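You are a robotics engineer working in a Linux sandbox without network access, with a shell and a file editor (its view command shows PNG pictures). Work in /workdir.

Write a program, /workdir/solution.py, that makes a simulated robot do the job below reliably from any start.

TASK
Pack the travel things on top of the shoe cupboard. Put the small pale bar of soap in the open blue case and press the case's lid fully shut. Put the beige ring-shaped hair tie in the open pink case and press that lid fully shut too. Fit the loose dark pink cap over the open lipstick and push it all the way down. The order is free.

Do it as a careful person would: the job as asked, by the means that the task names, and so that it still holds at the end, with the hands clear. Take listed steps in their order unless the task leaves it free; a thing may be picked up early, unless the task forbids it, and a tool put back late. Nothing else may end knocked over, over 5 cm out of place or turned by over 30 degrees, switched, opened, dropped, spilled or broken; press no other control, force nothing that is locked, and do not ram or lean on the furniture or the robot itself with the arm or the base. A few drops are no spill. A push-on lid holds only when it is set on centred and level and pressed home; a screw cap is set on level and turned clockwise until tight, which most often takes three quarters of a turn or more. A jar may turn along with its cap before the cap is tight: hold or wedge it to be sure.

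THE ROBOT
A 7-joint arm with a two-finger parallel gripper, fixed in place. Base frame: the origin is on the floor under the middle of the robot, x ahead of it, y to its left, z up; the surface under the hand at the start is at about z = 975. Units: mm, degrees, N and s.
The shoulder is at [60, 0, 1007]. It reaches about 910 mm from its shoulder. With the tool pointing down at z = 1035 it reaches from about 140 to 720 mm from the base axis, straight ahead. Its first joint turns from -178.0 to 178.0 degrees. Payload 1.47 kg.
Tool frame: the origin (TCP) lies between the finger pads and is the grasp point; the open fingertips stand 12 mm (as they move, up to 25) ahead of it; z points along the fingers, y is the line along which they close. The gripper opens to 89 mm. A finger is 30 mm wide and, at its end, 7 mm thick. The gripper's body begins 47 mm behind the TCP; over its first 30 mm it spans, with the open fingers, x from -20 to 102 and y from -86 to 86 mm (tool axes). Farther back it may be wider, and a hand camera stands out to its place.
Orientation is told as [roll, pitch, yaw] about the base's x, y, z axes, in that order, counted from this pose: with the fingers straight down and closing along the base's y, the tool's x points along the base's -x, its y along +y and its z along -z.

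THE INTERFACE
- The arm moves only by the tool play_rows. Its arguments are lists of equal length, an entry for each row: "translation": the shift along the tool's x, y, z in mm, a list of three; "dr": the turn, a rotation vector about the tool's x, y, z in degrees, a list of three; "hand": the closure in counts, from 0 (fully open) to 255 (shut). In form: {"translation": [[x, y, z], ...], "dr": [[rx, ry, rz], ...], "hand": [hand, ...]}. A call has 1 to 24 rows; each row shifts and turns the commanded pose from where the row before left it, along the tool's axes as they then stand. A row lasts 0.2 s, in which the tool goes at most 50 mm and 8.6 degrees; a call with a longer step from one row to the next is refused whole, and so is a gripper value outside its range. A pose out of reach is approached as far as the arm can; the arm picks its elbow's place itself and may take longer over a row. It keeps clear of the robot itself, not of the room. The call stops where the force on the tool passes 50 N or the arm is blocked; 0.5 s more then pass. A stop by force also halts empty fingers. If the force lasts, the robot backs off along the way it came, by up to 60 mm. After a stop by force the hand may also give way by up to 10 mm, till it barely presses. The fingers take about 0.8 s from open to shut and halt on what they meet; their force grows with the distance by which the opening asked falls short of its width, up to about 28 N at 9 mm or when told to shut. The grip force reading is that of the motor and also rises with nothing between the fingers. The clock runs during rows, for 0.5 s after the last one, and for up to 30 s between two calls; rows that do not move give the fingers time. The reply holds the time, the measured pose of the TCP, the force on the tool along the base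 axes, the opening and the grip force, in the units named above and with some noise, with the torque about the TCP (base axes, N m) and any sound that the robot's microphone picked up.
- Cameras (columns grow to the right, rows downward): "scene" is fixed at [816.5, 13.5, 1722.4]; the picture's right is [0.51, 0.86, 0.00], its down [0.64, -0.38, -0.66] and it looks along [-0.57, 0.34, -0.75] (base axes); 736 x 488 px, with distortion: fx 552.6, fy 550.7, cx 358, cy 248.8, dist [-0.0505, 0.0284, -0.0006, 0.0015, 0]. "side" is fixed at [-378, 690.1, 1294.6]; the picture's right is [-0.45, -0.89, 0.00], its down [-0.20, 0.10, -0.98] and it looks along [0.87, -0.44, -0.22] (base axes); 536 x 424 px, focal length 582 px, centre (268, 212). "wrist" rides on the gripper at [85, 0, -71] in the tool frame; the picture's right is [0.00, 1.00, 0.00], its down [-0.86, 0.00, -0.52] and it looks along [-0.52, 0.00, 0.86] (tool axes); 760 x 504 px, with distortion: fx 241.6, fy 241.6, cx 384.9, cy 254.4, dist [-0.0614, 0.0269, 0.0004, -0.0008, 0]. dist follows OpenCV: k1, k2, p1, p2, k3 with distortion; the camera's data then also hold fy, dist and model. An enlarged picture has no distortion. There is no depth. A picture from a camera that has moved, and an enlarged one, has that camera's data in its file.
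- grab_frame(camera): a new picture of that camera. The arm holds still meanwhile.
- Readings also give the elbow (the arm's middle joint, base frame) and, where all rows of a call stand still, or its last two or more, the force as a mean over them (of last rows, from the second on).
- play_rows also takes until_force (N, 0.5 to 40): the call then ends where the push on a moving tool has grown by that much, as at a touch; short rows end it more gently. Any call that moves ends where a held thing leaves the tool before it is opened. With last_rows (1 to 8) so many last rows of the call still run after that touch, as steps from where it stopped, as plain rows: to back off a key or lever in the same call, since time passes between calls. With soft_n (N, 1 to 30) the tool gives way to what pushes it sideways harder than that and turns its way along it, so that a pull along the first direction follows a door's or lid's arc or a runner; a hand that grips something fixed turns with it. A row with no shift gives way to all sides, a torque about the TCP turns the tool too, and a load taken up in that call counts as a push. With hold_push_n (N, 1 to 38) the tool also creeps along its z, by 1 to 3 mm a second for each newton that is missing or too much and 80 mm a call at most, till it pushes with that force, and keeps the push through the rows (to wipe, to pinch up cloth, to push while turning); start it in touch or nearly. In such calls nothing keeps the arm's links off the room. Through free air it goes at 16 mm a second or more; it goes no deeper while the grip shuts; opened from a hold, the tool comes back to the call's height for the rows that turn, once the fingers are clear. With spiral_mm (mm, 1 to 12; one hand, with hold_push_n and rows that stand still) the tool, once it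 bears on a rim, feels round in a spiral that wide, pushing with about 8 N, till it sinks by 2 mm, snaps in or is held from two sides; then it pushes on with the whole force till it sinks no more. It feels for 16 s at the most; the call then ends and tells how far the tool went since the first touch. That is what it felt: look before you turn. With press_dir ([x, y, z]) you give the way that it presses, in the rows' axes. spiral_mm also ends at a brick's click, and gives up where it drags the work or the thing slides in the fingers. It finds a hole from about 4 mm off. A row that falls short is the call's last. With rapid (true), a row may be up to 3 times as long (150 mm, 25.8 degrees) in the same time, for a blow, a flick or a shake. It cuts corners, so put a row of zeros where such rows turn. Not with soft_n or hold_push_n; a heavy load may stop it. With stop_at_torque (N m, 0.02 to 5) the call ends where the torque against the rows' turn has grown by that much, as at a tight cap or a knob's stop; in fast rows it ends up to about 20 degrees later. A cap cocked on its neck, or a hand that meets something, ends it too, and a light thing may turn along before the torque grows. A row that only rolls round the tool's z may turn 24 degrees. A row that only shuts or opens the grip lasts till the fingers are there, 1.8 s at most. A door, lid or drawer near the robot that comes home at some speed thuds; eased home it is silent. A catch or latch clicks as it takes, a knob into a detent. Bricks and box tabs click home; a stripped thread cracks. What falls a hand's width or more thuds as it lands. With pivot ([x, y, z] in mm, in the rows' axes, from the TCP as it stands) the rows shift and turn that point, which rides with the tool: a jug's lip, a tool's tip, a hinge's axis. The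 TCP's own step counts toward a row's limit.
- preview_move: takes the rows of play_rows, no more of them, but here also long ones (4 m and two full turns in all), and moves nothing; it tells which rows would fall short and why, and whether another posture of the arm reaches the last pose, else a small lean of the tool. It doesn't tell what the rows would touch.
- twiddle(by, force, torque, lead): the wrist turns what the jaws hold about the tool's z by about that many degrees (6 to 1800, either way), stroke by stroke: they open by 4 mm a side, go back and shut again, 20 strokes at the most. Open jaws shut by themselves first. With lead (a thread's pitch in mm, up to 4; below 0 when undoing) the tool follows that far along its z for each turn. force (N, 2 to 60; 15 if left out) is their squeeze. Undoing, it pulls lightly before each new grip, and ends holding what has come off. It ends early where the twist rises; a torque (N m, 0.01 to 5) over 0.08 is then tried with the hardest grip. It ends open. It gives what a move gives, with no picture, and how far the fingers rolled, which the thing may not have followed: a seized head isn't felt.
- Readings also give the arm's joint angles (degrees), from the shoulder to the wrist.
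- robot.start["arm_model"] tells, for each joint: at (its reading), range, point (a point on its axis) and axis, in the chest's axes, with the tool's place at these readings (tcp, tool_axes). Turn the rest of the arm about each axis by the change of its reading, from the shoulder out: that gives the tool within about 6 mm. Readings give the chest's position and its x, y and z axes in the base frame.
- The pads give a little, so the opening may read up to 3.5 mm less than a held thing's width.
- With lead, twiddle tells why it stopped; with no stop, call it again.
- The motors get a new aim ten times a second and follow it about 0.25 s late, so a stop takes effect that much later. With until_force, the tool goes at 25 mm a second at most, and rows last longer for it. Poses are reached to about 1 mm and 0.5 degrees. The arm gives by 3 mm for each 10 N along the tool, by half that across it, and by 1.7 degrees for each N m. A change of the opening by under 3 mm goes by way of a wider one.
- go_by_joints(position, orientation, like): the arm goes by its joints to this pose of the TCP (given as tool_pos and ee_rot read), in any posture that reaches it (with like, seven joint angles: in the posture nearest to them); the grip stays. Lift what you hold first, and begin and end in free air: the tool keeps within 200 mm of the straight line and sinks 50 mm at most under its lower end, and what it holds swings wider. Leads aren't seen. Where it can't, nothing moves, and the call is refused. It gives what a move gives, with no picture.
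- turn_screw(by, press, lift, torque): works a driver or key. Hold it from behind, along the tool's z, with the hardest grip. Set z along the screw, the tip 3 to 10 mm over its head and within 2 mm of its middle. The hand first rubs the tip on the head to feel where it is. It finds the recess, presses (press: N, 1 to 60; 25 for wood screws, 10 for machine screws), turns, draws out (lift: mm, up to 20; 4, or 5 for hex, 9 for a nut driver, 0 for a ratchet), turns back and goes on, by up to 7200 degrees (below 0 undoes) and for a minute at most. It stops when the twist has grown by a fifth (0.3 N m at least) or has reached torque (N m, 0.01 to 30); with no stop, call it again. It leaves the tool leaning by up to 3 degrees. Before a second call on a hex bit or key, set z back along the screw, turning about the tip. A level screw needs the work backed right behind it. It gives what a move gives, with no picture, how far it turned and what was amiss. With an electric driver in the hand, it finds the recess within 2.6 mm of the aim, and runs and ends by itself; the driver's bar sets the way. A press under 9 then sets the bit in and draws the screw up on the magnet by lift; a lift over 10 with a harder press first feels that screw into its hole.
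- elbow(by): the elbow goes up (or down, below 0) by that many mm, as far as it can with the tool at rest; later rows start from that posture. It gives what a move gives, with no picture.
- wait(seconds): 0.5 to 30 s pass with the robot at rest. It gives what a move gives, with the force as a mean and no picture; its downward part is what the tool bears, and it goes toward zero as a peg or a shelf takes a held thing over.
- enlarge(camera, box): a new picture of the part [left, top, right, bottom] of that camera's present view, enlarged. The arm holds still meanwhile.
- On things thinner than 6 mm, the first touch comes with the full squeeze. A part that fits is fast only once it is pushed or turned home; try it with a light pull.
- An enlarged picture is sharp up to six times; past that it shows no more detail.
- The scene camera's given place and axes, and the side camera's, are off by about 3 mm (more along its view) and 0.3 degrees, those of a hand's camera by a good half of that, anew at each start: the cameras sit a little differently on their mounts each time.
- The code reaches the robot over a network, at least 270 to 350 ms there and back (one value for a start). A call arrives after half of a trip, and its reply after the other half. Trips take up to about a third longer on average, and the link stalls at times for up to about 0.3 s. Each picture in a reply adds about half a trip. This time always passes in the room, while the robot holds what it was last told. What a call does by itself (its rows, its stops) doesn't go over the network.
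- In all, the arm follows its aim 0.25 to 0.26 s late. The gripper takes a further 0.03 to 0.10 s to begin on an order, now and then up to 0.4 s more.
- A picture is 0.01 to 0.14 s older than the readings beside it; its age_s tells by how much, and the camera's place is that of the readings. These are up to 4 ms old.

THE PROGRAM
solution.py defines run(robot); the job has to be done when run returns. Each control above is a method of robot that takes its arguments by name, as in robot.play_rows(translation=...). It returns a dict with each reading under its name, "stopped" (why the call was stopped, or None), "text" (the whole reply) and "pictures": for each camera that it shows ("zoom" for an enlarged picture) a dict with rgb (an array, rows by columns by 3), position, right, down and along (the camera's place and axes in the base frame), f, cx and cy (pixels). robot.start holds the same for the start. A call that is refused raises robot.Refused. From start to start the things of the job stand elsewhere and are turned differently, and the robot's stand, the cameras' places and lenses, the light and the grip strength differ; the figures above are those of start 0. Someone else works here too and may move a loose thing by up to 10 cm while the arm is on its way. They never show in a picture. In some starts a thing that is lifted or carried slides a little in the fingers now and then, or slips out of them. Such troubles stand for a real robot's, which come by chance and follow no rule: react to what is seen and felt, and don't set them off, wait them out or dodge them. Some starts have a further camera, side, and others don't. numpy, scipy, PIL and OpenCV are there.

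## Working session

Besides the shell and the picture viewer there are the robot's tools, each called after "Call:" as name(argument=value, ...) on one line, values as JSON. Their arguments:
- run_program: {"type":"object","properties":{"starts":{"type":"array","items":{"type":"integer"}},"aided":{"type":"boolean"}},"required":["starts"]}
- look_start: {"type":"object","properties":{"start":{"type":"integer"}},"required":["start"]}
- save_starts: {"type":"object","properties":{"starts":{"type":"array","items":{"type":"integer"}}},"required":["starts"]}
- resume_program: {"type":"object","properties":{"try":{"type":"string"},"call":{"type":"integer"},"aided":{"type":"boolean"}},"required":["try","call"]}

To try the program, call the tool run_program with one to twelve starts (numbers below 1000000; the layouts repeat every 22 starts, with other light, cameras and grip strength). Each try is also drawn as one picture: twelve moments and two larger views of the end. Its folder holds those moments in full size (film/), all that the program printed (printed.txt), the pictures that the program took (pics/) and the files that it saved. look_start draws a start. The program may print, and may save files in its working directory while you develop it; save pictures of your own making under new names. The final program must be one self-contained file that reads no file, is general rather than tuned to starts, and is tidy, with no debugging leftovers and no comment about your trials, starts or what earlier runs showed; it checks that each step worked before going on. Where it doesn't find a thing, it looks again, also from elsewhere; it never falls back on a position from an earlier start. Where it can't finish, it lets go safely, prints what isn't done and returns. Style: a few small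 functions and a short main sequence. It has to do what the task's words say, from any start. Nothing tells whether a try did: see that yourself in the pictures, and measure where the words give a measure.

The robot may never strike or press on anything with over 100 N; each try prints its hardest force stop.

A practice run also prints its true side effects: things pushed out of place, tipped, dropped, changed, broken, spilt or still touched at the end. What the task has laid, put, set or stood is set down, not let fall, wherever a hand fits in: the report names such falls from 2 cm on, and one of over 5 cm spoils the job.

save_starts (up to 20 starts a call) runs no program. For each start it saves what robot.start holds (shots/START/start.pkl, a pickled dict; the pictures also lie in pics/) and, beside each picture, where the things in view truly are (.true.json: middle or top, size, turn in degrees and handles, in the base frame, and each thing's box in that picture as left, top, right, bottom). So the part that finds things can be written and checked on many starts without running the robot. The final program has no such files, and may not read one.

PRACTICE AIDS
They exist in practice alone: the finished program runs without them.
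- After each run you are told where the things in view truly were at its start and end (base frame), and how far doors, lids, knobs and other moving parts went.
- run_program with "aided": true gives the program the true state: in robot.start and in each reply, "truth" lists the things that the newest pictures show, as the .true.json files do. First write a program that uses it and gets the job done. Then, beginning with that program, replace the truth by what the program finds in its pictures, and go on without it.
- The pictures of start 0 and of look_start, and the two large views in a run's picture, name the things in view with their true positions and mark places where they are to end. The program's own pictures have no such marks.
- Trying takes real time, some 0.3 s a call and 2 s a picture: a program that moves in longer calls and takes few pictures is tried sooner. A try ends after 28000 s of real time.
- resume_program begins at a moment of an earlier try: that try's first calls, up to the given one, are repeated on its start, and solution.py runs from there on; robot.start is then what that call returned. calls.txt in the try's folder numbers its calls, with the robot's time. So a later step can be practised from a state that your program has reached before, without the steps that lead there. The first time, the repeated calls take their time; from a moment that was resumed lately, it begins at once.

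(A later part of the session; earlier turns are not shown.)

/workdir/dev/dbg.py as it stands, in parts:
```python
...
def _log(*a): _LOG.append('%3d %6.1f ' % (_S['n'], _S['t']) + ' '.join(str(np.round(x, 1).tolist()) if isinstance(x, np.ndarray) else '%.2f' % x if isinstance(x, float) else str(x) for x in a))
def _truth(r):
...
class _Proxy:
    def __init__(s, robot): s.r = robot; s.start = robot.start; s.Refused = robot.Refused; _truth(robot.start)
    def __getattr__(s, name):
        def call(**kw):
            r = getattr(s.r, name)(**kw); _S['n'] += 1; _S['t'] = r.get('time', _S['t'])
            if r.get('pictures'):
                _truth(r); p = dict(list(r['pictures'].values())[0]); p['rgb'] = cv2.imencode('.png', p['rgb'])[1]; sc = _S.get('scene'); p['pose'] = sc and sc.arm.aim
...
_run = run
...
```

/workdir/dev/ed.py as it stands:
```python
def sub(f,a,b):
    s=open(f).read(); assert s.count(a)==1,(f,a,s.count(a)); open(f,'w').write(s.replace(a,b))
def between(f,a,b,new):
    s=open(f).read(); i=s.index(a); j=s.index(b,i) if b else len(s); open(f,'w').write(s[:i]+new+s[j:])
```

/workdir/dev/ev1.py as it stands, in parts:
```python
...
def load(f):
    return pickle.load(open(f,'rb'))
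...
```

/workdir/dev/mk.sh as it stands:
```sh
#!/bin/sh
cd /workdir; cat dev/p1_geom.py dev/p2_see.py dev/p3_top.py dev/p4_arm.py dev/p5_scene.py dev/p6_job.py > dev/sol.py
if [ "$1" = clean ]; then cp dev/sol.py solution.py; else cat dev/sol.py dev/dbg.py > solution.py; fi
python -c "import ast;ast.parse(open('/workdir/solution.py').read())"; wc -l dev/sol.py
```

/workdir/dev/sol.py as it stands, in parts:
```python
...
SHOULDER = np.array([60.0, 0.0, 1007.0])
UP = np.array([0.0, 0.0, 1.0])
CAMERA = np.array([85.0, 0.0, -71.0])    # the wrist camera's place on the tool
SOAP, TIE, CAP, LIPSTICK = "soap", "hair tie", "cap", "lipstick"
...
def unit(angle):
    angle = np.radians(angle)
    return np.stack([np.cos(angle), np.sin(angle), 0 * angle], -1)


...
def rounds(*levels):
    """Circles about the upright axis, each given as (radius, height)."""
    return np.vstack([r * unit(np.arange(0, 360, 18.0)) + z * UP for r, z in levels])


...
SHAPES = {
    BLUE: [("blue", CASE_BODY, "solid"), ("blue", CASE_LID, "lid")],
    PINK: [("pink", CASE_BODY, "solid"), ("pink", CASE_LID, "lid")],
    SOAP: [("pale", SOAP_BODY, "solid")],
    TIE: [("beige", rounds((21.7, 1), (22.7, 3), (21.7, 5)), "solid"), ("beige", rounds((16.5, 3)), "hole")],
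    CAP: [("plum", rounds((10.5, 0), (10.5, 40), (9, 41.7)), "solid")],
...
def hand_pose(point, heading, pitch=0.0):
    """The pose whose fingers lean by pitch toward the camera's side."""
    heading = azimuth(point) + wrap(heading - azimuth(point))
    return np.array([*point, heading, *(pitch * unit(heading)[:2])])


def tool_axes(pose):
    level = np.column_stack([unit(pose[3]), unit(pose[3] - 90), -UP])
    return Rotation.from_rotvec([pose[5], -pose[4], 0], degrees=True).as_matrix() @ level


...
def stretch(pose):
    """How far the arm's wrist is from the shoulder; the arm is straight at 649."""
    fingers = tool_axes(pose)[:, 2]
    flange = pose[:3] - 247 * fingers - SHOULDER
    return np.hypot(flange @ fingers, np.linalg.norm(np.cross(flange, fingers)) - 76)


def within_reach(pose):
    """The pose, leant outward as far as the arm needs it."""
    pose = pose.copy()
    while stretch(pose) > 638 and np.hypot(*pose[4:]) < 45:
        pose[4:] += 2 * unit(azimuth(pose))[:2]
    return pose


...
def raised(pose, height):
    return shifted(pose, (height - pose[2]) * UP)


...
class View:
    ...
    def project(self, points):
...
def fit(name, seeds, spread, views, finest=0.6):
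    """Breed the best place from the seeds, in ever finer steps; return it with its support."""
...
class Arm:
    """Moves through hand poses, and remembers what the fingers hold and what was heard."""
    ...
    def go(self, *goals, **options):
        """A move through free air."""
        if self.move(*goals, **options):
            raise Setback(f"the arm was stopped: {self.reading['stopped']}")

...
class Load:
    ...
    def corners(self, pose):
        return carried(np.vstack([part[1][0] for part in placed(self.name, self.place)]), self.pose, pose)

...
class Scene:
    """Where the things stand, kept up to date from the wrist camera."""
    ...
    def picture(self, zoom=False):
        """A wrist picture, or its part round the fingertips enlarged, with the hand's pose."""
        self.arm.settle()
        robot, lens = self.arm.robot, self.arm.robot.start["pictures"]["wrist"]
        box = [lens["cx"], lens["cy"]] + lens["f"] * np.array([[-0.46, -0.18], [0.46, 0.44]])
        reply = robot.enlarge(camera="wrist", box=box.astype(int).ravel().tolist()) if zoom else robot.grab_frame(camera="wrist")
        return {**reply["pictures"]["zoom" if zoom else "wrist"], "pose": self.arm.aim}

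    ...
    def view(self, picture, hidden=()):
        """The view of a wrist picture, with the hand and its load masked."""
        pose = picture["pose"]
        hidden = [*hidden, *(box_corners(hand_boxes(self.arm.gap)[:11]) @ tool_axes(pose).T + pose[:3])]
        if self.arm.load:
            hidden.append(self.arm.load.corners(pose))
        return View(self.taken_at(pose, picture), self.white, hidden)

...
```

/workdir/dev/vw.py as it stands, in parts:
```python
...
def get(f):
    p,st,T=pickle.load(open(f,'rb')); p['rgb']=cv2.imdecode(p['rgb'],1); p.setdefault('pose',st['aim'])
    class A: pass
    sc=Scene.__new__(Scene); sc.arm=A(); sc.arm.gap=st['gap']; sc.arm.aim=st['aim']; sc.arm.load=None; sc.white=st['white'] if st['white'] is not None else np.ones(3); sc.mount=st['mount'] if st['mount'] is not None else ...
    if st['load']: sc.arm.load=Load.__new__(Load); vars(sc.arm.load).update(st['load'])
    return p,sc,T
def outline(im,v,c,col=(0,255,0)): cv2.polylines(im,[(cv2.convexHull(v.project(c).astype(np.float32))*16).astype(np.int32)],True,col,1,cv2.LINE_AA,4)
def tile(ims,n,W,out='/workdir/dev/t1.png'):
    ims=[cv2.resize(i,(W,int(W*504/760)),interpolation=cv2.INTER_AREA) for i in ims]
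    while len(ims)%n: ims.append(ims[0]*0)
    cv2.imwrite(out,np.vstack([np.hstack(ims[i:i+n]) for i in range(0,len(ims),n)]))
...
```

```bash
cd /workdir; for s in 1 3 5; do echo "#### $s"; sed -n '/== cap_lipstick/,$p' runs/009_start$s/log.txt | grep -v -E 'fit (soap|hair|pink|blue)' | grep -v -E '^ *[0-9]+ +[0-9.]+     \. 2  ' | cut -c1-420; done; echo '### 4'; sed -n '/== cap_lipstick/,$p' runs/009_start4/log.txt | cut -c1-200
```

```text
#### 1
  9   12.7 == cap_lipstick
  9   12.7 == pick cap
 10   18.9     . 13  [524.0, 425.0, 1141.1] F [-0.3, -0.4, -0.9] g 88.90 0.10 j 45.50 4.80
 12   20.1   fit cap 1 0.41 [523.1, 423.9, 975.0, 321.6, 0.0] err 0.1 0
 12   20.1   fit lipstick 1 0.38 [446.8, 277.0, 975.0, 311.5, 0.0] err 4.9 0
 13   22.1     . 1  [523.1, 424.2, 1140.1] F [0.0, 0.2, -0.1] g 88.90 0.00 j 46.70 4.40
 13   22.1 plan cap [523.1, 423.9, 1017.0, 40.0, 0.0, 0.0] rel -2.47 0 21
 14   26.2     . 5 {'until_force': 4} [522.0, 422.9, 1057.3] F [-1.0, 0.4, 0.8] g 37.20 0.10 j 53.20 4.60
 16   27.4   fit cap 1 0.68 [522.3, 423.5, 975.0, 322.4, 0.0] err 0.9 0
 17   30.1     . 1 {'until_force': 3} [523.2, 423.7, 1023.9] F [0.2, 0.0, 0.4] g 37.20 0.10 j 62.40 5.30
 18   31.7     . 4 {'until_force': 2} [523.2, 424.0, 1015.8] F [0.6, -0.2, -0.4] g 37.20 0.10 j 64.00 5.30
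 18   31.7   lowered -1.20
 19   34.0     . 5  [523.3, 424.1, 1016.0] F [0.4, 0.7, -0.2] g 20.60 26.30 j 64.00 5.30
 20   37.1     . 10  [447.7, 278.4, 1140.1] F [0.2, 0.4, 0.6] g 20.60 25.20 j 86.40 -5.40
 22   38.3   inhand cap 0.42 shift [0.1, 0.6, 0.0] true centre [-0.8, 0.3, 20.1] est [-0.3, 0.6, 13.8] tilt 0.00
 22   38.3   fit lipstick 1 0.34 [442.7, 270.8, 975.0, 268.7, 0.0] err 2.6 0
 23   40.4     . 1  [442.4, 270.8, 1139.3] F [0.0, -1.0, -0.8] g 20.60 25.80 j 88.90 -3.70
 23   40.4 plan lipstick [442.5, 271.5, 1045.5, 38.7, 0.0, 0.0] rel 3.30
 24   43.2     . 5 {'until_force': 4} [442.3, 270.0, 1089.0] F [-1.4, 0.3, -0.3] g 20.60 26.00 j 99.30 -4.00
 26   44.5   inhand cap 0.62 shift [-0.5, -0.6, -0.0] true centre [-0.1, 0.0, 20.2] est [-0.8, 0.0, 13.8] tilt 0.00
 26   44.5   fit lipstick 1 0.62 [442.2, 271.4, 975.0, 268.7, 0.0] err 2.3 0
 26   44.5   fit sleeve 1 0.32 [442.9, 272.0, 975.0, 268.7, 0.0] err 1.5 0
 26   44.5   offset [2.6, -1.0, 0.0]
 27   46.2     . 1 {'until_force': 4} [443.8, 272.2, 1088.3] F [-0.4, 0.4, 0.3] g 20.60 26.50 j 98.80 -3.90
 29   47.4   inhand cap 0.50 shift [-0.1, 0.0, -0.0] true centre [-0.0, 0.5, 19.4] est [-0.9, 0.0, 13.8] tilt 0.00
 29   47.4   fit lipstick 1 0.61 [442.0, 271.3, 975.0, 268.7, 0.0] err 2.7 0
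 29   47.4   fit sleeve 1 0.52 [442.6, 271.7, 975.0, 268.7, 0.0] err 1.9 0
 29   47.4   offset [-0.4, -0.1, -0.0]
 30   49.1     . 1 {'until_force': 4} [443.0, 272.0, 1088.3] F [0.3, -0.2, -1.2] g 20.60 25.50 j 99.00 -3.90
 31   52.6     . 14 {'until_force': 2} [443.4, 273.0, 1060.8] F [0.1, 0.4, 0.6] g 20.60 25.70 j 103.60 -3.80 !! stopped in row 14: the force on the tool changed by as much as was asked; the commanded pose now lies on the row's line, as far along as the tool got
 34   58.8     . 4 {'hold_push_n': 15, 'spiral_mm': 3, 'press_dir': [-0.0034906514152237317, 0.003490630148980777, 0.9999878153526974]} [444.7, 274.8, 1046.1] F [1.1, -0.3, 0.7] g 20.60 26.30 j 105.60 -3.30 !! the tool went since the first touch: [0.8, 1.5, -0.9] heard: snap stopped in row 4: it sank and bears again, or is held from two sides; the commanded pose is now the measured one
 37   62.4     . 5  [444.8, 274.9, 1046.1] F [-1.0, -0.8, 0.7] g 28.30 0.10 j 105.60 -3.30
 38   64.2     . 5  [445.6, 274.6, 1138.1] F [-0.1, 0.2, 0.4] g 28.30 0.20 j 88.00 -3.20
 40   65.4 END real 108
#### 3
  9   13.6 == cap_lipstick
  9   13.6 == pick cap
 10   21.4     . 15  [462.1, 479.6, 1141.7] F [1.0, -0.5, 0.1] g 88.80 0.10 j 47.00 73.00
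 12   23.5   fit cap 1 0.65 [464.7, 479.6, 975.0, 206.2, 0.0] err 0.5 0
 12   23.5   fit lipstick 1 0.37 [312.4, 354.3, 975.0, 155.1, 0.0] err 2.4 0
 13   25.8     . 1  [463.2, 480.2, 1140.3] F [0.0, -0.2, -0.1] g 88.80 0.10 j 46.50 73.40
 13   25.8 plan cap [463.6, 480.0, 1018.1, -20.0, 4.7, -1.7] rel -69.94 5 21
 14   30.0     . 5 {'until_force': 4} [463.1, 479.8, 1057.8] F [0.2, -0.2, -0.5] g 37.10 0.00 j 58.20 74.30
 16   31.3   fit cap 1 0.62 [465.5, 479.8, 975.0, 203.1, 0.0] err 0.5 0
 17   34.1     . 1 {'until_force': 3} [463.6, 479.4, 1026.7] F [-0.3, -0.4, -0.6] g 37.10 0.00 j 65.70 73.90
 18   35.8     . 4 {'until_force': 2} [463.5, 479.4, 1018.1] F [-0.3, -0.5, 1.3] g 37.10 0.00 j 67.50 74.00
 18   35.8   lowered -0.03
 19   38.1     . 5  [463.4, 479.4, 1018.2] F [-0.3, 1.0, -0.7] g 20.50 25.70 j 67.50 74.00
 20   41.4     . 12  [310.2, 353.7, 1141.8] F [-0.3, 0.4, -0.2] g 20.50 25.30 j 98.10 71.20
 22   42.7   inhand cap 0.35 shift [-0.5, 1.1, -0.0] true centre [-0.5, -0.4, 22.5] est [-0.7, 1.1, 16.0] tilt 0.00
 22   42.7   fit lipstick 1 0.44 [307.0, 353.6, 975.0, 332.9, 0.0] err 3.1 0
 23   44.8     . 1  [306.5, 355.0, 1139.9] F [0.5, 0.0, -0.3] g 20.50 25.60 j 99.30 63.40
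 23   44.8 plan lipstick [306.4, 354.8, 1047.7, -7.1, 5.0, -0.6] rel -62.34
 24   47.7     . 5 {'until_force': 4} [306.8, 354.6, 1089.8] F [-0.1, -0.5, -0.4] g 20.50 26.10 j 109.00 63.70
 26   49.0   inhand cap 0.54 shift [-0.1, -1.1, -0.0] true centre [-0.8, -0.3, 22.2] est [-0.8, 0.0, 16.0] tilt 0.00
 26   49.0   fit lipstick 1 0.54 [308.0, 353.9, 975.0, 332.9, 0.0] err 2.0 0
 26   49.0   fit sleeve 1 0.37 [308.1, 353.6, 975.0, 332.9, 0.0] err 1.9 0
 26   49.0   offset [0.8, 1.0, 0.1]
 27   50.9     . 1 {'until_force': 4} [307.8, 354.5, 1089.9] F [0.0, 0.2, 0.2] g 20.50 25.60 j 108.90 63.60
 29   52.3   inhand cap 0.53 shift [-0.1, -0.2, -0.0] true centre [-0.6, 0.4, 22.0] est [-0.9, -0.2, 16.0] tilt 0.00
 29   52.3   fit lipstick 1 0.57 [307.6, 353.9, 975.0, 332.9, 0.0] err 2.4 0
 29   52.3   fit sleeve 1 0.35 [308.3, 353.6, 975.0, 332.9, 0.0] err 1.8 0
 29   52.3   offset [0.1, 1.1, 0.0]
 30   54.3     . 1 {'until_force': 4} [307.5, 353.4, 1090.1] F [-0.4, -0.5, -0.4] g 20.50 25.80 j 109.10 63.50
 32   55.6   inhand cap 0.53 shift [0.2, 0.2, 0.0] true centre [-0.3, 0.4, 22.1] est [-0.7, 0.0, 16.0] tilt 0.00
 32   55.6   fit lipstick 1 0.58 [307.7, 353.9, 975.0, 332.9, 0.0] err 2.3 0
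 32   55.6   fit sleeve 1 0.39 [308.1, 353.5, 975.0, 332.9, 0.0] err 1.9 0
 32   55.6   offset [-0.0, 0.0, -0.0]
 33   57.6     . 1 {'until_force': 4} [307.4, 353.6, 1090.0] F [-0.2, -0.1, 0.6] g 20.50 25.50 j 109.10 63.50
 34   61.2     . 14 {'until_force': 2} [307.3, 353.6, 1062.5] F [0.1, 0.4, 0.0] g 20.50 25.80 j 113.70 63.70 !! stopped in row 14: the force on the tool changed by as much as was asked; the commanded pose now lies on the row's line, as far along as the tool got
 37   67.1     . 4 {'hold_push_n': 15, 'spiral_mm': 3, 'press_dir': [-0.0871557427476582, -1.510642707578888e-17, 0.9961946980917457]} [307.7, 354.7, 1048.4] F [-0.6, -0.2, 1.7] g 20.50 25.70 j 115.60 64.00 !! the tool went since the first touch: [0.1, 0.9, -0.8] heard: snap stopped in row 4: it sank and bears again, or is held from two sides; the commanded pose is now the measured one
 40   71.1     . 5  [307.7, 354.7, 1048.4] F [-0.9, 0.4, 0.3] g 28.50 0.00 j 115.60 64.00
 41   73.0     . 5  [307.9, 354.0, 1139.8] F [0.7, 0.1, -0.4] g 28.50 0.00 j 99.00 63.10
 43   74.3 END real 117
#### 5
  9   12.9 == cap_lipstick
  9   12.9 == pick cap
 10   21.6     . 24  [378.0, 466.8, 1140.7] F [0.2, -0.9, -0.1] g 88.50 0.00 j 56.90 -146.40
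 11   23.1     . 3  [439.0, 527.0, 1140.8] F [0.1, 1.1, 0.9] g 88.50 0.20 j 47.30 -146.20
 13   24.3   fit cap 1 0.63 [443.2, 528.1, 975.0, 315.3, 0.0] err 0.2 0
 14   26.3     . 1  [441.1, 527.6, 1139.9] F [-0.1, 0.4, 1.3] g 88.50 0.00 j 46.60 -146.40
 14   26.3 plan cap [440.8, 527.2, 1019.1, 200.0, 9.4, 3.4] rel 145.84 -10 21
 15   30.4     . 5 {'until_force': 4} [440.9, 528.5, 1058.5] F [-0.1, 1.0, 0.2] g 37.10 0.10 j 62.20 -145.10
 17   31.7   fit cap 1 0.60 [442.6, 528.3, 975.0, 313.5, 0.0] err 0.5 0
 18   34.6     . 1 {'until_force': 3} [440.3, 527.8, 1027.1] F [1.0, -0.2, 0.8] g 37.10 0.00 j 69.30 -145.30
 19   36.2     . 4 {'until_force': 2} [441.3, 527.1, 1018.3] F [-0.3, -0.3, 0.7] g 37.10 0.00 j 70.90 -145.30
 19   36.2   lowered -0.75
 20   38.4     . 5  [441.4, 527.1, 1018.4] F [0.7, 0.8, 0.0] g 21.10 27.80 j 71.00 -145.80
 21   44.1     . 24  [503.4, 329.7, 1140.4] F [-0.3, -0.3, -0.3] g 21.10 27.90 j 63.00 -47.00
 22   46.5     . 7  [550.1, 279.5, 1139.9] F [-0.1, 0.3, -0.3] g 21.10 28.00 j 45.90 -9.60
 24   47.7   inhand cap 0.31 shift [-1.8, -0.7, 0.3] true centre [1.4, 0.1, 22.3] est [-0.9, -0.8, 16.6] tilt 6.00
 24   47.7   fit lipstick 1 0.30 [544.3, 278.1, 975.0, 209.4, 0.0] err 3.7 0
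 25   49.6     . 1  [548.2, 279.7, 1139.7] F [-0.1, 0.7, 0.3] g 21.10 27.50 j 47.20 -8.30
 25   49.6 plan lipstick [548.0, 279.3, 1047.9, 29.4, -8.7, -4.9] rel -0.42
 26   52.5     . 5 {'until_force': 4} [548.7, 278.8, 1091.2] F [0.2, 0.3, -0.2] g 21.10 28.00 j 49.60 -8.70
 28   53.7   inhand cap 0.55 shift [0.0, 0.8, -0.0] true centre [2.0, 0.3, 22.5] est [-0.9, 0.0, 16.6] tilt 0.00
 28   53.7   fit lipstick 1 0.60 [545.8, 276.5, 975.0, 209.4, 0.0] err 2.6 0
 28   53.7   fit sleeve 1 0.48 [546.0, 276.9, 975.0, 209.4, 0.0] err 2.2 0
 28   53.7   offset [0.5, 0.6, -0.1]
 29   55.6     . 1 {'until_force': 4} [548.4, 279.3, 1091.5] F [0.1, -0.9, 0.3] g 21.10 27.90 j 49.60 -8.70
 31   56.8   inhand cap 0.54 shift [0.6, 0.1, -0.1] true centre [2.1, 0.3, 22.5] est [-0.3, 0.1, 16.5] tilt 0.00
 31   56.8   fit lipstick 1 0.60 [545.7, 276.5, 975.0, 209.4, 0.0] err 2.7 0
 31   56.8   fit sleeve 1 0.53 [545.9, 276.9, 975.0, 209.4, 0.0] err 2.4 0
 31   56.8   offset [-0.2, 0.5, 0.0]
 32   58.5     . 1 {'until_force': 4} [549.0, 278.3, 1091.4] F [0.9, -0.4, -0.2] g 21.10 27.60 j 49.60 -8.80
 33   62.0     . 14 {'until_force': 2} [548.4, 278.9, 1063.4] F [-0.1, -0.3, 0.8] g 21.10 27.80 j 59.30 -9.00 !! stopped in row 13: the force on the tool changed by as much as was asked; the commanded pose now lies on the row's line, as far along as the tool got
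 36   70.8     . 4 {'hold_push_n': 15, 'spiral_mm': 3, 'press_dir': [0.17364817766693033, -0.0017188129062887466, 0.9848062530646052]} [548.6, 281.2, 1048.7] F [0.9, -0.2, 1.3] g 21.10 27.70 j 62.40 -8.30 !! the tool went since the first touch: [-0.6, 2.2, -14.1] heard: snap stopped in row 4: it sank and bears again, or is held from two sides; the commanded pose is now the measured one
 39   74.6     . 5  [548.6, 281.2, 1048.8] F [-0.2, -0.1, -1.0] g 28.80 0.10 j 62.40 -8.30
 40   76.5     . 5  [548.7, 282.2, 1139.1] F [0.6, -0.6, -1.0] g 28.80 0.20 j 45.20 -6.80
 42   77.8 END real 123
### 4
  9   13.4 == cap_lipstick
  9   13.4 == pick cap
 10   20.7     . 14  [475.2, 472.5, 1139.6] F [0.7, -0.1, -0.7] g 88.60 0.10 j 45.90 -6.50
 11   22.7     . 2  [475.5, 472.5, 1141.0] F [0.5, -0.6, 0.1] g 88.60 0.00 j 45.40 -6.50
 12   22.7   fit cap 1 0.47 [472.8, 474.0, 975.0, 45.2, 0.0] err 1.0 0
 12   22.7   fit pink case 1 0.40 [394.2, 351.4, 975.0, 40.1, 100.0] err 3.2 -2
 12   22.7   fit hair tie 1 0.78 [526.0, 510.3, 975.0, 252.2, 0.0] err 0.7 0
 13   25.6     . 1  [472.8, 473.5, 1139.6] F [0.0, -0.5, -0.8] g 88.60 0.10 j 46.50 -6.20
 13   25.6 plan cap [472.8, 474.0, 1017.0, 50.0, 0.0, 0.0] rel 1.05 0 21
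 14   29.9     . 5 {'until_force': 4} [473.1, 474.1, 1056.7] F [-0.2, 0.7, -0.5] g 37.30 0.00 j 51.80 -6.40
 15   31.1     . 2  [473.2, 474.1, 1056.6] F [0.3, -1.0, -0.8] g 37.30 0.10 j 51.80 -6.40
 16   31.1   fit cap 1 0.72 [472.2, 473.9, 975.0, 43.9, 0.0] err 1.3 0
 17   33.9     . 1 {'until_force': 3} [471.6, 474.9, 1025.6] F [-0.8, 0.8, -0.4] g 37.30 0.10 j 61.70 -6.60
 18   35.6     . 4 {'until_force': 2} [471.1, 475.5, 1016.5] F [0.4, 0.3, -0.2] g 37.30 0.10 j 63.50 -6.60
 18   35.6   lowered -0.50
 19   37.9     . 5  [470.8, 475.3, 1016.4] F [1.3, 0.4, 1.6] g 20.40 24.20 j 63.70 -6.60
 20   41.9     . 19  [460.0, 383.7, 1139.1] F [-0.2, -0.4, 1.1] g 6.80 0.00 j 67.20 34.30 !! heard: thud stopped in row 14: the held thing left the tool; the commanded pose is now the measured one
 21   44.0     . 5  [459.9, 384.4, 1139.8] F [0.3, -0.3, -0.4] g 15.50 0.00 j 67.10 34.10
 21   44.0 SETBACK approach the cap slipped out of the fingers
 21   44.0 SURVEY
 22   46.1     . 6  [460.1, 384.4, 1140.6] F [0.4, 0.0, 0.5] g 15.50 0.10 j 62.10 33.60
 23   48.4     . 6  [296.4, 504.1, 1225.8] F [0.3, -0.6, 0.9] g 15.50 0.00 j 67.70 20.10
 24   49.7     . 2  [297.2, 504.8, 1225.7] F [0.0, 0.0, -0.1] g 15.50 0.10 j 67.40 20.10
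 25   49.7   TRUTH cap [473.0, 475.0, 996.0, -135.0, 0.0] -> [484.0, 445.0, 985.0, -42.0, 90.0]
 26   52.1     . 5  [429.4, 372.5, 1226.5] F [-0.1, 0.6, -0.7] g 15.50 0.00 j 78.10 -0.60
 27   53.5     . 2  [429.7, 372.0, 1226.9] F [0.2, -0.4, 0.4] g 15.50 0.10 j 78.00 -0.50
 29   56.4     . 5  [563.1, 238.5, 1222.6] F [0.1, 0.2, -0.3] g 15.50 0.00 j 68.10 -26.50
 30   57.7     . 2  [562.6, 238.2, 1222.9] F [0.0, 0.4, 0.8] g 15.50 0.10 j 68.10 -26.50
 31   57.7   fit blue case 3 0.34 [482.9, 210.3, 975.0, 308.0, 100.0] err 1.7 1
 31   57.7   fit pink case 3 0.45 [396.2, 353.3, 975.0, 42.2, 100.0] err 0.8 0
 31   57.7   fit cap 3 0.30 [475.9, 436.0, 975.0, 339.0, 0.0] err 12.1 0
 31   57.7   fit lipstick 3 0.25 [467.2, 295.3, 975.0, 332.8, 0.0] err 2.4 0
 31   57.7   fit soap 3 0.59 [681.1, 154.2, 975.0, 278.6, 0.0] err 2.1 -1
 31   57.7   fit hair tie 3 0.72 [526.2, 510.1, 975.0, 251.7, 0.0] err 0.9 0
 32   61.4     . 2  [564.3, 238.5, 1223.0] F [-0.6, 0.3, -0.1] g 15.50 0.00 j 45.80 -27.30
 33   64.5     . 11  [178.2, 383.5, 1225.6] F [0.5, -0.4, -0.9] g 15.50 0.10 j 112.20 37.70
 34   65.8     . 2  [178.5, 383.4, 1225.9] F [0.5, 0.3, 0.4] g 15.50 0.10 j 112.20 37.50
 36   68.5     . 5  [311.2, 254.0, 1223.8] F [-0.2, 0.1, -0.1] g 15.50 0.10 j 120.20 16.70
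 37   69.7     . 2  [311.3, 253.9, 1223.9] F [0.0, 0.4, -0.6] g 15.50 0.00 j 120.20 16.80
 39   72.3     . 5  [445.7, 114.3, 1226.5] F [0.4, -0.5, -0.5] g 15.50 0.00 j 111.10 -4.90
 40   73.5     . 2  [445.5, 114.3, 1227.0] F [0.1, 0.3, 0.2] g 15.50 0.10 j 111.20 -4.90
 41   73.5   fit cap 3 0.31 [480.3, 440.6, 975.0, 203.4, 0.0] err 5.7 0
 42   76.8     . 4  [446.5, 113.1, 1225.5] F [0.0, 0.6, -0.7] g 15.50 0.10 j 80.60 -17.40
 43   80.1     . 12  [339.2, 544.9, 1224.5] F [0.0, 0.9, 0.7] g 15.50 0.00 j 46.70 8.70
 44   82.1     . 2  [339.0, 546.4, 1222.9] F [0.9, 1.1, 0.0] g 15.50 0.10 j 46.50 8.70
 46   85.4     . 5  [475.4, 416.4, 1226.7] F [0.0, 0.2, 0.1] g 15.50 0.10 j 43.80 -9.00
 47   87.4     . 2  [476.2, 415.7, 1226.0] F [-0.7, 1.2, -0.6] g 15.50 0.10 j 44.10 -9.10
 49   90.0     . 5  [606.3, 278.2, 1227.0] F [-0.4, 0.8, -0.4] g 15.50 0.00 j 43.20 -27.40
 50   91.2     . 2  [606.4, 278.1, 1227.1] F [-0.3, 0.2, -0.5] g 15.50 0.00 j 43.30 -27.20
 51   91.2   fit cap 3 0.30 [491.4, 452.9, 975.0, 311.3, 0.0] err 10.8 0
 51   91.2 END real 123
```

```bash
cd /workdir/dev; cat > t_look.py <<'E'

def run(robot):
    scene = Scene.__new__(Scene); arm = scene.arm = Arm(robot); scene.mount = CAMERA; scene.white = np.ones(3); scene.places = {}
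    _S['scene'] = scene
    arm.opening = 89
    c = np.array([484, 445, 985.])
    def zoom():
        p = scene.picture(); m = scene.view(p).project(c)
        robot.enlarge(camera="wrist", box=np.rint([*(m - [63, 42]), *(m + [63, 42])]).astype(int).tolist())
    for h in (45, -42, 0, 90, 138):
        arm.go(within_reach(hand_pose([*c[:2], 1140], h))); zoom()
    arm.go(within_reach(hand_pose([*c[:2], 1070], 138))); zoom()
    arm.go(within_reach(hand_pose([*c[:2], 1140], 45)))
    for name, d in (("out", 0), ("side", 60), ("side", -60), ("side", 100), ("side", -100)):
        for r in (330, 400, 470, 540, 610, 680):
            o = []
            for lean in (45, 55, 65, 75):
                goal = hand_pose(SHOULDER + r * unit(45.), 45 + d, lean); goal[2] = 1012
                mid = hand_pose([*goal[:2], 1140], 45 + d); over = raised(goal, 1140)
                poses = [arm.aim]
                for g in (within_reach(mid), over, goal): poses += list(np.linspace(poses[-1], g, 7)[1:])
                axes = [tool_axes(p) for p in poses]
                rep = robot.preview_move(translation=[((b - a)[:3] @ t).tolist() for a, b, t in zip(poses, poses[1:], axes)], dr=[Rotation.from_matrix(a.T @ b).as_rotvec(degrees=True).tolist() for a, b in zip(axes, axes[1:])], hand=[0] * 18)
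                _log(d, r, lean, round(stretch(goal)), rep['text'][:330].replace('\n', ' '))
E
python - <<'E'
s=open('/workdir/dev/dbg.py').read()
s=s.replace("            else:\n                ex =","            elif name != 'preview_move':\n                ex =")
open('/workdir/dev/dbg.py','w').write(s)
E
cat > mkt.sh <<'E'
#!/bin/sh
cd /workdir; sh dev/mk.sh; cat dev/sol.py dev/$1 dev/dbg.py > solution.py
E
sh mkt.sh t_look.py; tail -3 ../runs/009_start4/calls.txt
```

```text
828 dev/sol.py
49 90.0 s play_rows
50 91.2 s play_rows
51 91.7 s grab_frame
```

Call:
resume_program(try="009_start4", call=24, aided=true)

```text
start 4: the program ran to its end; ended at 53 s after 2 calls; force stops 0; side effects: bench lipstick/cap tipped; picture: runs/010_start4/film.png
truly, at the start (base frame, mm): guest soap middle [680.0, 156.0, 984.0], turned -80.0 degrees; travel soap case top [483.0, 212.0, 978.0], turned 37.0 degrees; travel soap case lid middle [458.0, 244.0, 1047.0], turned to 100.0 degrees (shut 0.0, open 140.0); hair tie middle [526.0, 511.0, 978.0], turned -177.0 degrees; travel soap case top [396.0, 354.0, 978.0], turned 132.0 degrees; travel soap case lid middle [365.0, 327.0, 1047.0], turned to 100.0 degrees (shut 0.0, open 140.0); lipstick middle [468.0, 293.0, 1008.0], turned -91.0 degrees; travel soap case middle [396.0, 354.0, 993.0], turned 132.0 degrees; leather shoe middle [239.0, 623.0, 1009.0], turned 45.0 degrees; lipstick cap middle [473.0, 475.0, 996.0], turned -135.0 degrees; canvas shoe middle [119.0, 743.0, 1009.0], turned 45.0 degrees
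truly, at the end (base frame, mm): guest soap middle [680.0, 156.0, 984.0], turned -80.0 degrees; travel soap case top [483.0, 212.0, 978.0], turned 37.0 degrees; travel soap case lid middle [458.0, 244.0, 1047.0], turned to 100.0 degrees (shut 0.0, open 140.0); hair tie middle [526.0, 511.0, 978.0], turned -177.0 degrees; travel soap case top [396.0, 354.0, 978.0], turned 132.0 degrees; travel soap case lid middle [365.0, 327.0, 1047.0], turned to 100.0 degrees (shut 0.0, open 140.0); lipstick middle [468.0, 293.0, 1008.0], turned -91.0 degrees; lipstick cap middle [484.0, 445.0, 985.0], turned -42.0 degrees; travel soap case middle [396.0, 354.0, 993.0], turned 132.0 degrees; travel soap case middle [483.0, 212.0, 993.0], turned 37.0 degrees; leather shoe middle [239.0, 623.0, 1009.0], turned 45.0 degrees
truly, parts that move: travel soap case lid turns from 0 (shut) to 140 (open) degrees: 100 at the start, 100 to 100 on the way, 100 at the end; travel soap case lid turns from 0 (shut) to 140 (open) degrees: 100 at the start, 100 to 100 on the way, 100 at the end
eback (most recent call last):
  File "solution.py", line 921, in run
    try: _run(_Proxy(robot))
         ~~~~^^^^^^^^^^^^^^^
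  File "solution.py", line 839, in run
    arm.go(within_reach(hand_pose([*c[:2], 1140], h))); zoom()
                                                        ~~~~^^
  File "solution.py", line 836, in zoom
    p = scene.picture(); m = scene.view(p).project(c)
  File "solution.py", line 442, in picture
    robot, lens = self.arm.robot, self.arm.robot.start["pictures"]["wrist"]
                                  ~~~~~~~~~~~~~~~~~~~~~~~~~~~~~~~~^^^^^^^^^
KeyError: 'wrist'
```

```bash
cd /workdir/dev; python - <<'E'
from ed import *
sub('dbg.py',"s.Refused = robot.Refused; _truth(robot.start)","""s.Refused = robot.Refused; _truth(robot.start)
    def resumed(s):
        if 'scene' not in (s.start.get('pictures') or {}):
            s.start = {**s.r.wait(seconds=0.5), 'pictures': {c: s.r.grab_frame(camera=c)['pictures'][c] for c in ('wrist', 'scene')}}
        return s""")
sub('dbg.py',"_run(_Proxy(robot))","_run(_Proxy(robot).resumed())")
E
sh mkt.sh t_look.py
```

```text
828 dev/sol.py
```

Call:
resume_program(try="009_start4", call=24)

```text
start 4: the program ran to its end; ended at 135 s after 148 calls; force stops 0; side effects: bench lipstick/cap tipped; picture: runs/011_start4/film.png
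truly, at the start (base frame, mm): guest soap middle [680.0, 156.0, 984.0], turned -80.0 degrees; travel soap case top [483.0, 212.0, 978.0], turned 37.0 degrees; travel soap case lid middle [458.0, 244.0, 1047.0], turned to 100.0 degrees (shut 0.0, open 140.0); hair tie middle [526.0, 511.0, 978.0], turned -177.0 degrees; travel soap case top [396.0, 354.0, 978.0], turned 132.0 degrees; travel soap case lid middle [365.0, 327.0, 1047.0], turned to 100.0 degrees (shut 0.0, open 140.0); lipstick middle [468.0, 293.0, 1008.0], turned -91.0 degrees; travel soap case middle [396.0, 354.0, 993.0], turned 132.0 degrees; leather shoe middle [239.0, 623.0, 1009.0], turned 45.0 degrees; lipstick cap middle [473.0, 475.0, 996.0], turned -135.0 degrees; canvas shoe middle [119.0, 743.0, 1009.0], turned 45.0 degrees
truly, at the end (base frame, mm): guest soap middle [680.0, 156.0, 984.0], turned -80.0 degrees; travel soap case top [483.0, 212.0, 978.0], turned 37.0 degrees; travel soap case lid middle [458.0, 244.0, 1047.0], turned to 100.0 degrees (shut 0.0, open 140.0); hair tie middle [526.0, 511.0, 978.0], turned -177.0 degrees; travel soap case top [396.0, 354.0, 978.0], turned 132.0 degrees; travel soap case lid middle [365.0, 327.0, 1047.0], turned to 100.0 degrees (shut 0.0, open 140.0); lipstick middle [468.0, 293.0, 1008.0], turned -91.0 degrees; lipstick cap middle [484.0, 445.0, 985.0], turned -42.0 degrees; travel soap case middle [396.0, 354.0, 993.0], turned 132.0 degrees; travel soap case middle [483.0, 212.0, 993.0], turned 37.0 degrees; leather shoe middle [239.0, 623.0, 1009.0], turned 45.0 degrees
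truly, parts that move: travel soap case lid turns from 0 (shut) to 140 (open) degrees: 100 at the start, 100 to 100 on the way, 100 at the end; travel soap case lid turns from 0 (shut) to 140 (open) degrees: 100 at the start, 100 to 100 on the way, 100 at the end
```

```bash
cd /workdir/dev; ls ../runs/011_start4/*.pk; python - <<'E'
from vw import *
import glob
ims=[]
for f in sorted(glob.glob('../runs/011_start4/v*.pk')):
    p,sc,T=get(f)
    if p['f']>600: ims.append(p['rgb'][:,:,::-1].copy())
tile(ims,3,500)
E
grep -v '    \. ' ../runs/011_start4/log.txt | sed -n '1,3p' | cut -c1-400; grep -v '    \. ' ../runs/011_start4/log.txt | cut -c12-130 | awk 'NR%1==0' | head -120 | grep -v -i "all rows\|every row" | head -70
```

```text
../runs/011_start4/v003.pk
../runs/011_start4/v004.pk
../runs/011_start4/v007.pk
../runs/011_start4/v008.pk
../runs/011_start4/v011.pk
../runs/011_start4/v012.pk
../runs/011_start4/v015.pk
../runs/011_start4/v016.pk
../runs/011_start4/v019.pk
../runs/011_start4/v020.pk
../runs/011_start4/v023.pk
../runs/011_start4/v024.pk
 26   85.7 0 330 45 162 every row is in reach
 27   85.7 0 330 55 119 every row is in reach
 28   85.7 0 330 65 84 every row is in reach
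0 330 75 72 would fall short: row 18 (row 18: the arm would meet the robot's body; short by 11.0 mm and 0.0 degrees; an
100 610 45 621 would fall short: row 9, 10, 11, 12, 13 (row 9: the arm is stretched; short by 1.0 mm and 6.0 degrees; a
100 610 55 626 would fall short: row 9, 10, 11, 12, 13, 14 (row 9: the arm is stretched; short by 3.0 mm and 6.0 degree
100 610 65 629 would fall short: row 9, 10, 11, 12, 13 (row 9: the arm is stretched; short by 2.0 mm and 12.0 degrees; 
100 610 75 631 would fall short: row 8, 9, 10, 11, 12, 13 (row 8: the arm is stretched; short by 2.0 mm and 3.0 degrees
100 680 45 685 would fall short: row 8, 9, 10, 11, 12, 13, 14, 15, 16, 17, 18 (row 8: the arm is stretched; short by 2.
100 680 55 690 would fall short: row 8, 9, 10, 11, 12, 13, 14, 15, 16, 17, 18 (row 8: the arm is stretched; short by 2.
100 680 65 694 would fall short: row 7, 8, 9, 10, 11, 12, 13, 14, 15, 16, 17, 18 (row 7: the arm is stretched; short by
100 680 75 696 would fall short: row 7, 8, 9, 10, 11, 12, 13, 14, 15, 16, 17, 18 (row 7: the arm is stretched; short by
-100 610 45 621 would fall short: row 9, 10, 11, 12, 13, 14 (row 9: the arm is stretched; short by 1.0 mm and 6.0 degre
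-100 610 55 626 would fall short: row 9, 10, 11, 12, 13, 14 (row 9: the arm is stretched; short by 1.0 mm and 9.0 degre
-100 610 65 629 would fall short: row 9, 10, 11, 12, 13, 14 (row 9: the arm is stretched; short by 1.0 mm and 12.0 degr
-100 610 75 631 would fall short: row 9, 10, 11, 12, 13 (row 9: the arm is stretched; short by 2.0 mm and 14.0 degrees;
-100 680 45 685 would fall short: row 8, 9, 10, 11, 12, 13, 14, 15, 16, 17, 18 (row 8: the arm is stretched; short by 2
-100 680 55 690 would fall short: row 8, 9, 10, 11, 12, 13, 14, 15, 16, 17, 18 (row 8: the arm is stretched; short by 2
-100 680 65 694 would fall short: row 7, 8, 9, 10, 11, 12, 13, 14, 15, 16, 17, 18 (row 7: the arm is stretched; short b
-100 680 75 696 would fall short: row 7, 8, 9, 10, 11, 12, 13, 14, 15, 16, 17, 18 (row 7: the arm is stretched; short b
```

View /workdir/dev/t1.png

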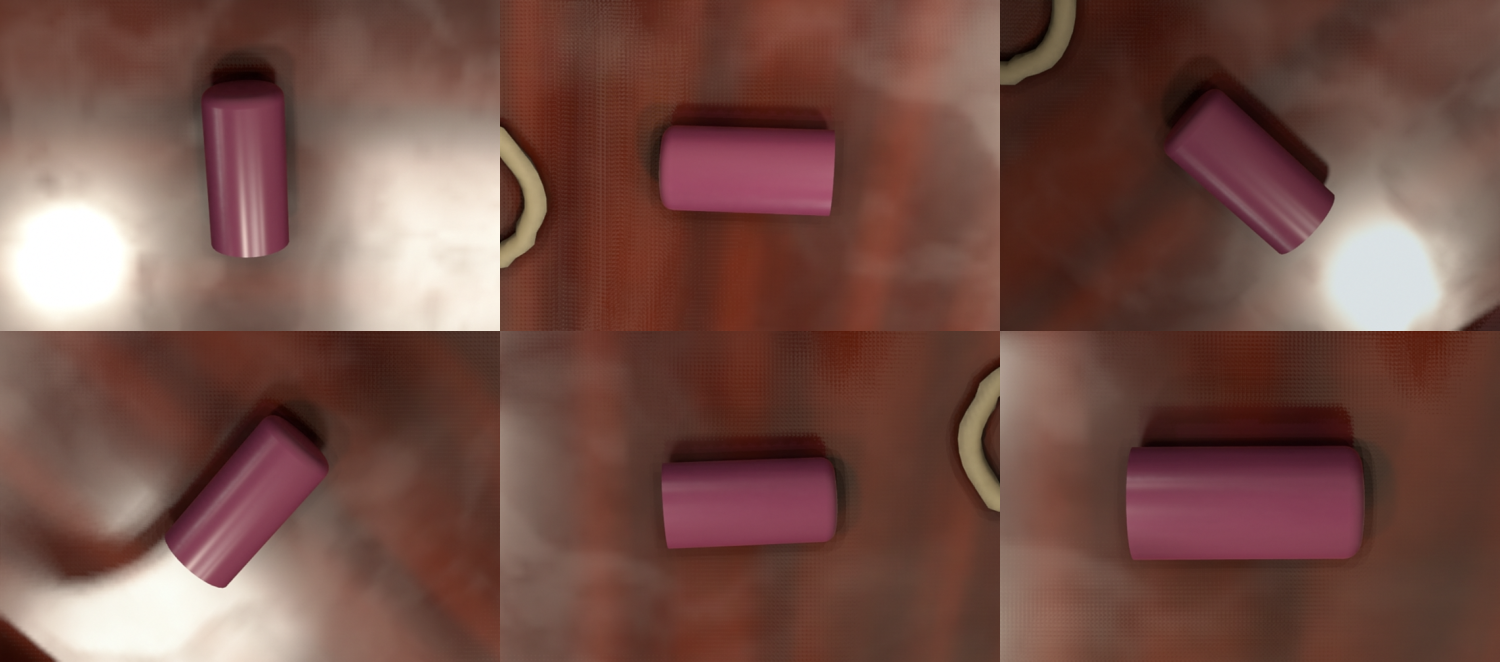

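```bash
cd /workdir/dev; cat > z4.py <<'E'
from vw import *
import sol,glob
V=[]
for f in sorted(glob.glob('../runs/011_start4/v*.pk')):
    p,sc,T=get(f)
    if p['f']>600: sc.white=np.array([1.03,1.0,0.96]); V.append(sc.view(p))
for prof in ([(10.5,0),(10.5,40),(9,41.7)],[(10.5,0),(10.5,38.5),(9.7,40.7),(7.5,41.7)],[(10.5,0),(10.5,39),(9.8,40.8),(8,41.8)],[(10.5,0),(10.4,38),(9.4,40.6),(7,42)],[(10.3,0),(10.3,38.5),(9.5,40.7),(7.5,41.7)],[(10.5,0),(10.5,38),(9.7,40.2),(7.5,41.2)]):
    SHAPES[CAP]=[("plum",rounds(*prof),"solid")]
    for fin in (0.3,0.15):
      o=''
      for v in V:
        a,s=fit(CAP,[484,445,975,228,90],[2,2,0,5,0],[v],fin); b,t=fit(CAP,[484,445,975,48,90],[2,2,0,5,0],[v],fin)
        a,s=fit(CAP,a,[.5,.5,.5,1,0],[v],fin); b,t=fit(CAP,b,[.5,.5,.5,1,0],[v],fin)
        o+=' %.3f %+.3f|'%(s,s-t)
      print(fin,o)
    print(prof,a.round(1))
ims=[]
for f in ['009_start1/v029','009_start1/v033','009_start1/v036','009_start5/v031','009_start5/v035','009_start5/v038']:
    p,sc,T=get('../runs/'+f+'.pk'); im=p['rgb'][:,:,::-1].copy(); v=sc.view(p); outline(im,v,sc.arm.load.corners(p['pose'])); ims.append(im[20:420,80:680])
tile(ims,3,500)
E
python z4.py
```

```text
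0.3  0.624 -0.025| 0.829 +0.011| 0.714 -0.008| 0.737 -0.003| 0.781 -0.014| 0.799 +0.009|
0.15  0.601 +0.017| 0.814 +0.023| 0.585 -0.057| 0.702 +0.048| 0.736 -0.020| 0.743 -0.012|
[(10.5, 0), (10.5, 40), (9, 41.7)] [483.6 444.5 976.3 228.1  90. ]
0.3  0.642 -0.017| 0.834 +0.018| 0.705 -0.018| 0.744 +0.007| 0.782 -0.014| 0.797 +0.022|
0.15  0.582 -0.003| 0.799 +0.023| 0.632 -0.033| 0.688 +0.033| 0.749 +0.006| 0.762 +0.083|
[(10.5, 0), (10.5, 38.5), (9.7, 40.7), (7.5, 41.7)] [483.4 445.  977.2 228.2  90. ]
0.3  0.638 -0.016| 0.831 +0.015| 0.708 -0.016| 0.742 +0.013| 0.808 +0.011| 0.797 +0.008|
0.15  0.589 +0.002| 0.814 +0.034| 0.575 -0.076| 0.691 +0.029| 0.792 +0.051| 0.756 +0.061|
[(10.5, 0), (10.5, 39), (9.8, 40.8), (8, 41.8)] [483.5 444.7 976.6 228.2  90. ]
0.3  0.618 -0.026| 0.832 +0.018| 0.704 -0.012| 0.739 +0.025| 0.768 -0.019| 0.769 -0.008|
0.15  0.562 -0.012| 0.806 +0.045| 0.572 -0.071| 0.671 +0.036| 0.760 +0.026| 0.735 +0.065|
[(10.5, 0), (10.4, 38), (9.4, 40.6), (7, 42)] [483.5 444.6 976.5 228.2  90. ]
0.3  0.634 -0.015| 0.837 +0.014| 0.711 -0.004| 0.733 +0.008| 0.791 -0.009| 0.803 +0.031|
0.15  0.586 -0.003| 0.808 +0.037| 0.555 -0.071| 0.634 +0.018| 0.783 +0.054| 0.738 +0.033|
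[(10.3, 0), (10.3, 38.5), (9.5, 40.7), (7.5, 41.7)] [483.4 444.9 977.  227.9  90. ]
0.3  0.638 -0.004| 0.833 +0.012| 0.704 -0.018| 0.750 +0.050| 0.758 -0.037| 0.767 -0.021|
0.15  0.574 -0.006| 0.745 -0.007| 0.644 +0.010| 0.691 +0.059| 0.724 +0.014| 0.708 +0.065|
[(10.5, 0), (10.5, 38), (9.7, 40.2), (7.5, 41.2)] [483.5 444.7 976.6 228.1  90. ]
```

View /workdir/dev/t1.png

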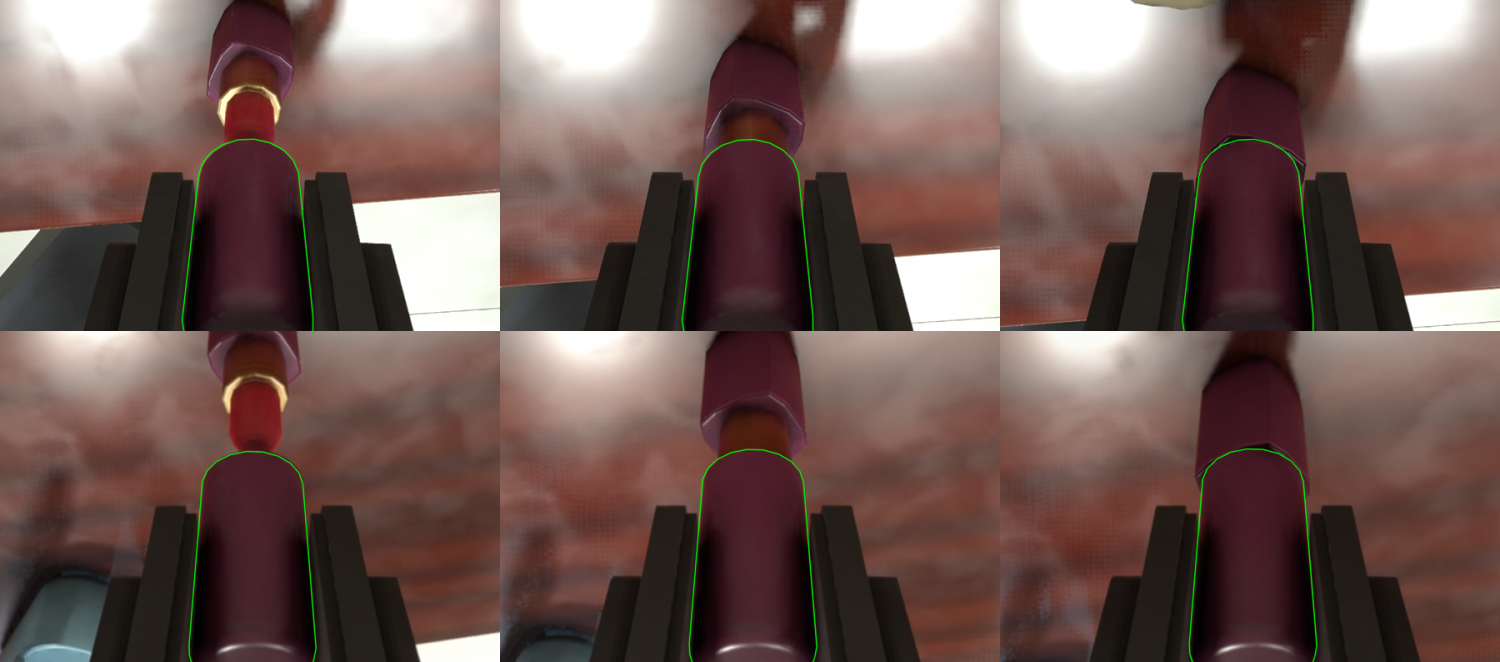

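```bash
cd /workdir/dev; cat > t_look.py <<'E'

def run(robot):
    scene = Scene.__new__(Scene); arm = scene.arm = Arm(robot); scene.mount = CAMERA; scene.white = np.ones(3); scene.places = {}
    _S['scene'] = scene
    arm.opening = 89
    c = np.array([484, 445, 985.])
    def zoom():
        p = scene.picture(); m = scene.view(p).project(c)
        robot.enlarge(camera="wrist", box=np.rint([*(m - [63, 42]), *(m + [63, 42])]).astype(int).tolist())
    for d, lean in ((-60, 30), (-120, 40), (-180, 45)):
        arm.go(hand_pose([*(c + d * unit(48.))[:2], 1140], 45, lean)); zoom()
    for d, lean in ((20, 10), (60, 20)):
        arm.go(within_reach(hand_pose([*(c + d * unit(48.))[:2], 1140], 45, lean))); zoom()
    arm.go(within_reach(hand_pose([*c[:2], 1140], 45)))
    arm.go(within_reach(hand_pose([*(c - 40 * unit(48.))[:2], 1140], 205))); zoom()
E
sh mkt.sh t_look.py
```

```text
828 dev/sol.py
```

Call:
resume_program(try="009_start4", call=24)

```text
start 4: the program ran to its end; ended at 82 s after 28 calls; force stops 0; side effects: bench lipstick/cap tipped; picture: runs/012_start4/film.png
truly, at the start (base frame, mm): guest soap middle [680.0, 156.0, 984.0], turned -80.0 degrees; travel soap case top [483.0, 212.0, 978.0], turned 37.0 degrees; travel soap case lid middle [458.0, 244.0, 1047.0], turned to 100.0 degrees (shut 0.0, open 140.0); hair tie middle [526.0, 511.0, 978.0], turned -177.0 degrees; travel soap case top [396.0, 354.0, 978.0], turned 132.0 degrees; travel soap case lid middle [365.0, 327.0, 1047.0], turned to 100.0 degrees (shut 0.0, open 140.0); lipstick middle [468.0, 293.0, 1008.0], turned -91.0 degrees; travel soap case middle [396.0, 354.0, 993.0], turned 132.0 degrees; leather shoe middle [239.0, 623.0, 1009.0],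 turned 45.0 degrees; lipstick cap middle [473.0, 475.0, 996.0], turned -135.0 degrees; canvas shoe middle [119.0, 743.0, 1009.0], turned 45.0 degrees
truly, at the end (base frame, mm): guest soap middle [680.0, 156.0, 984.0], turned -80.0 degrees; travel soap case top [483.0, 212.0, 978.0], turned 37.0 degrees; travel soap case lid middle [458.0, 244.0, 1047.0], turned to 100.0 degrees (shut 0.0, open 140.0); hair tie middle [526.0, 511.0, 978.0], turned -177.0 degrees; travel soap case top [396.0, 354.0, 978.0], turned 132.0 degrees; travel soap case lid middle [365.0, 327.0, 1047.0], turned to 100.0 degrees (shut 0.0, open 140.0); lipstick middle [468.0, 293.0, 1008.0], turned -91.0 degrees; lipstick cap middle [484.0, 445.0, 985.0], turned -42.0 degrees; travel soap case middle [396.0, 354.0, 993.0], turned 132.0 degrees; travel soap case middle [483.0, 212.0, 993.0], turned 37.0 degrees; leather shoe middle [239.0, 623.0, 1009.0], turned 45.0 degrees
truly, parts that move: travel soap case lid turns from 0 (shut) to 140 (open) degrees: 100 at the start, 100 to 100 on the way, 100 at the end; travel soap case lid turns from 0 (shut) to 140 (open) degrees: 100 at the start, 100 to 100 on the way, 100 at the end
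```

```bash
cd /workdir/dev; python - <<'E'
from vw import *
import glob
ims=[]
for f in sorted(glob.glob('../runs/012_start4/v*.pk')):
    p,sc,T=get(f)
    if p['f']>600: ims.append(p['rgb'][:,:,::-1].copy()); print((np.array(p['position'])-[484,445,985])@np.array([unit(48.),unit(138.),UP]).T)
tile(ims,3,500)
E
```

```text
[-21.65192238  -1.06031008 260.9       ]
[-98.1667443   -0.51991634 261.9       ]
[-168.50456144   -1.01132289  263.3       ]
[ 91.73038948  -2.04588502 242.4       ]
[116.8694927   -6.05406286 246.9       ]
[-119.70714999   31.62274881  225.3       ]
```

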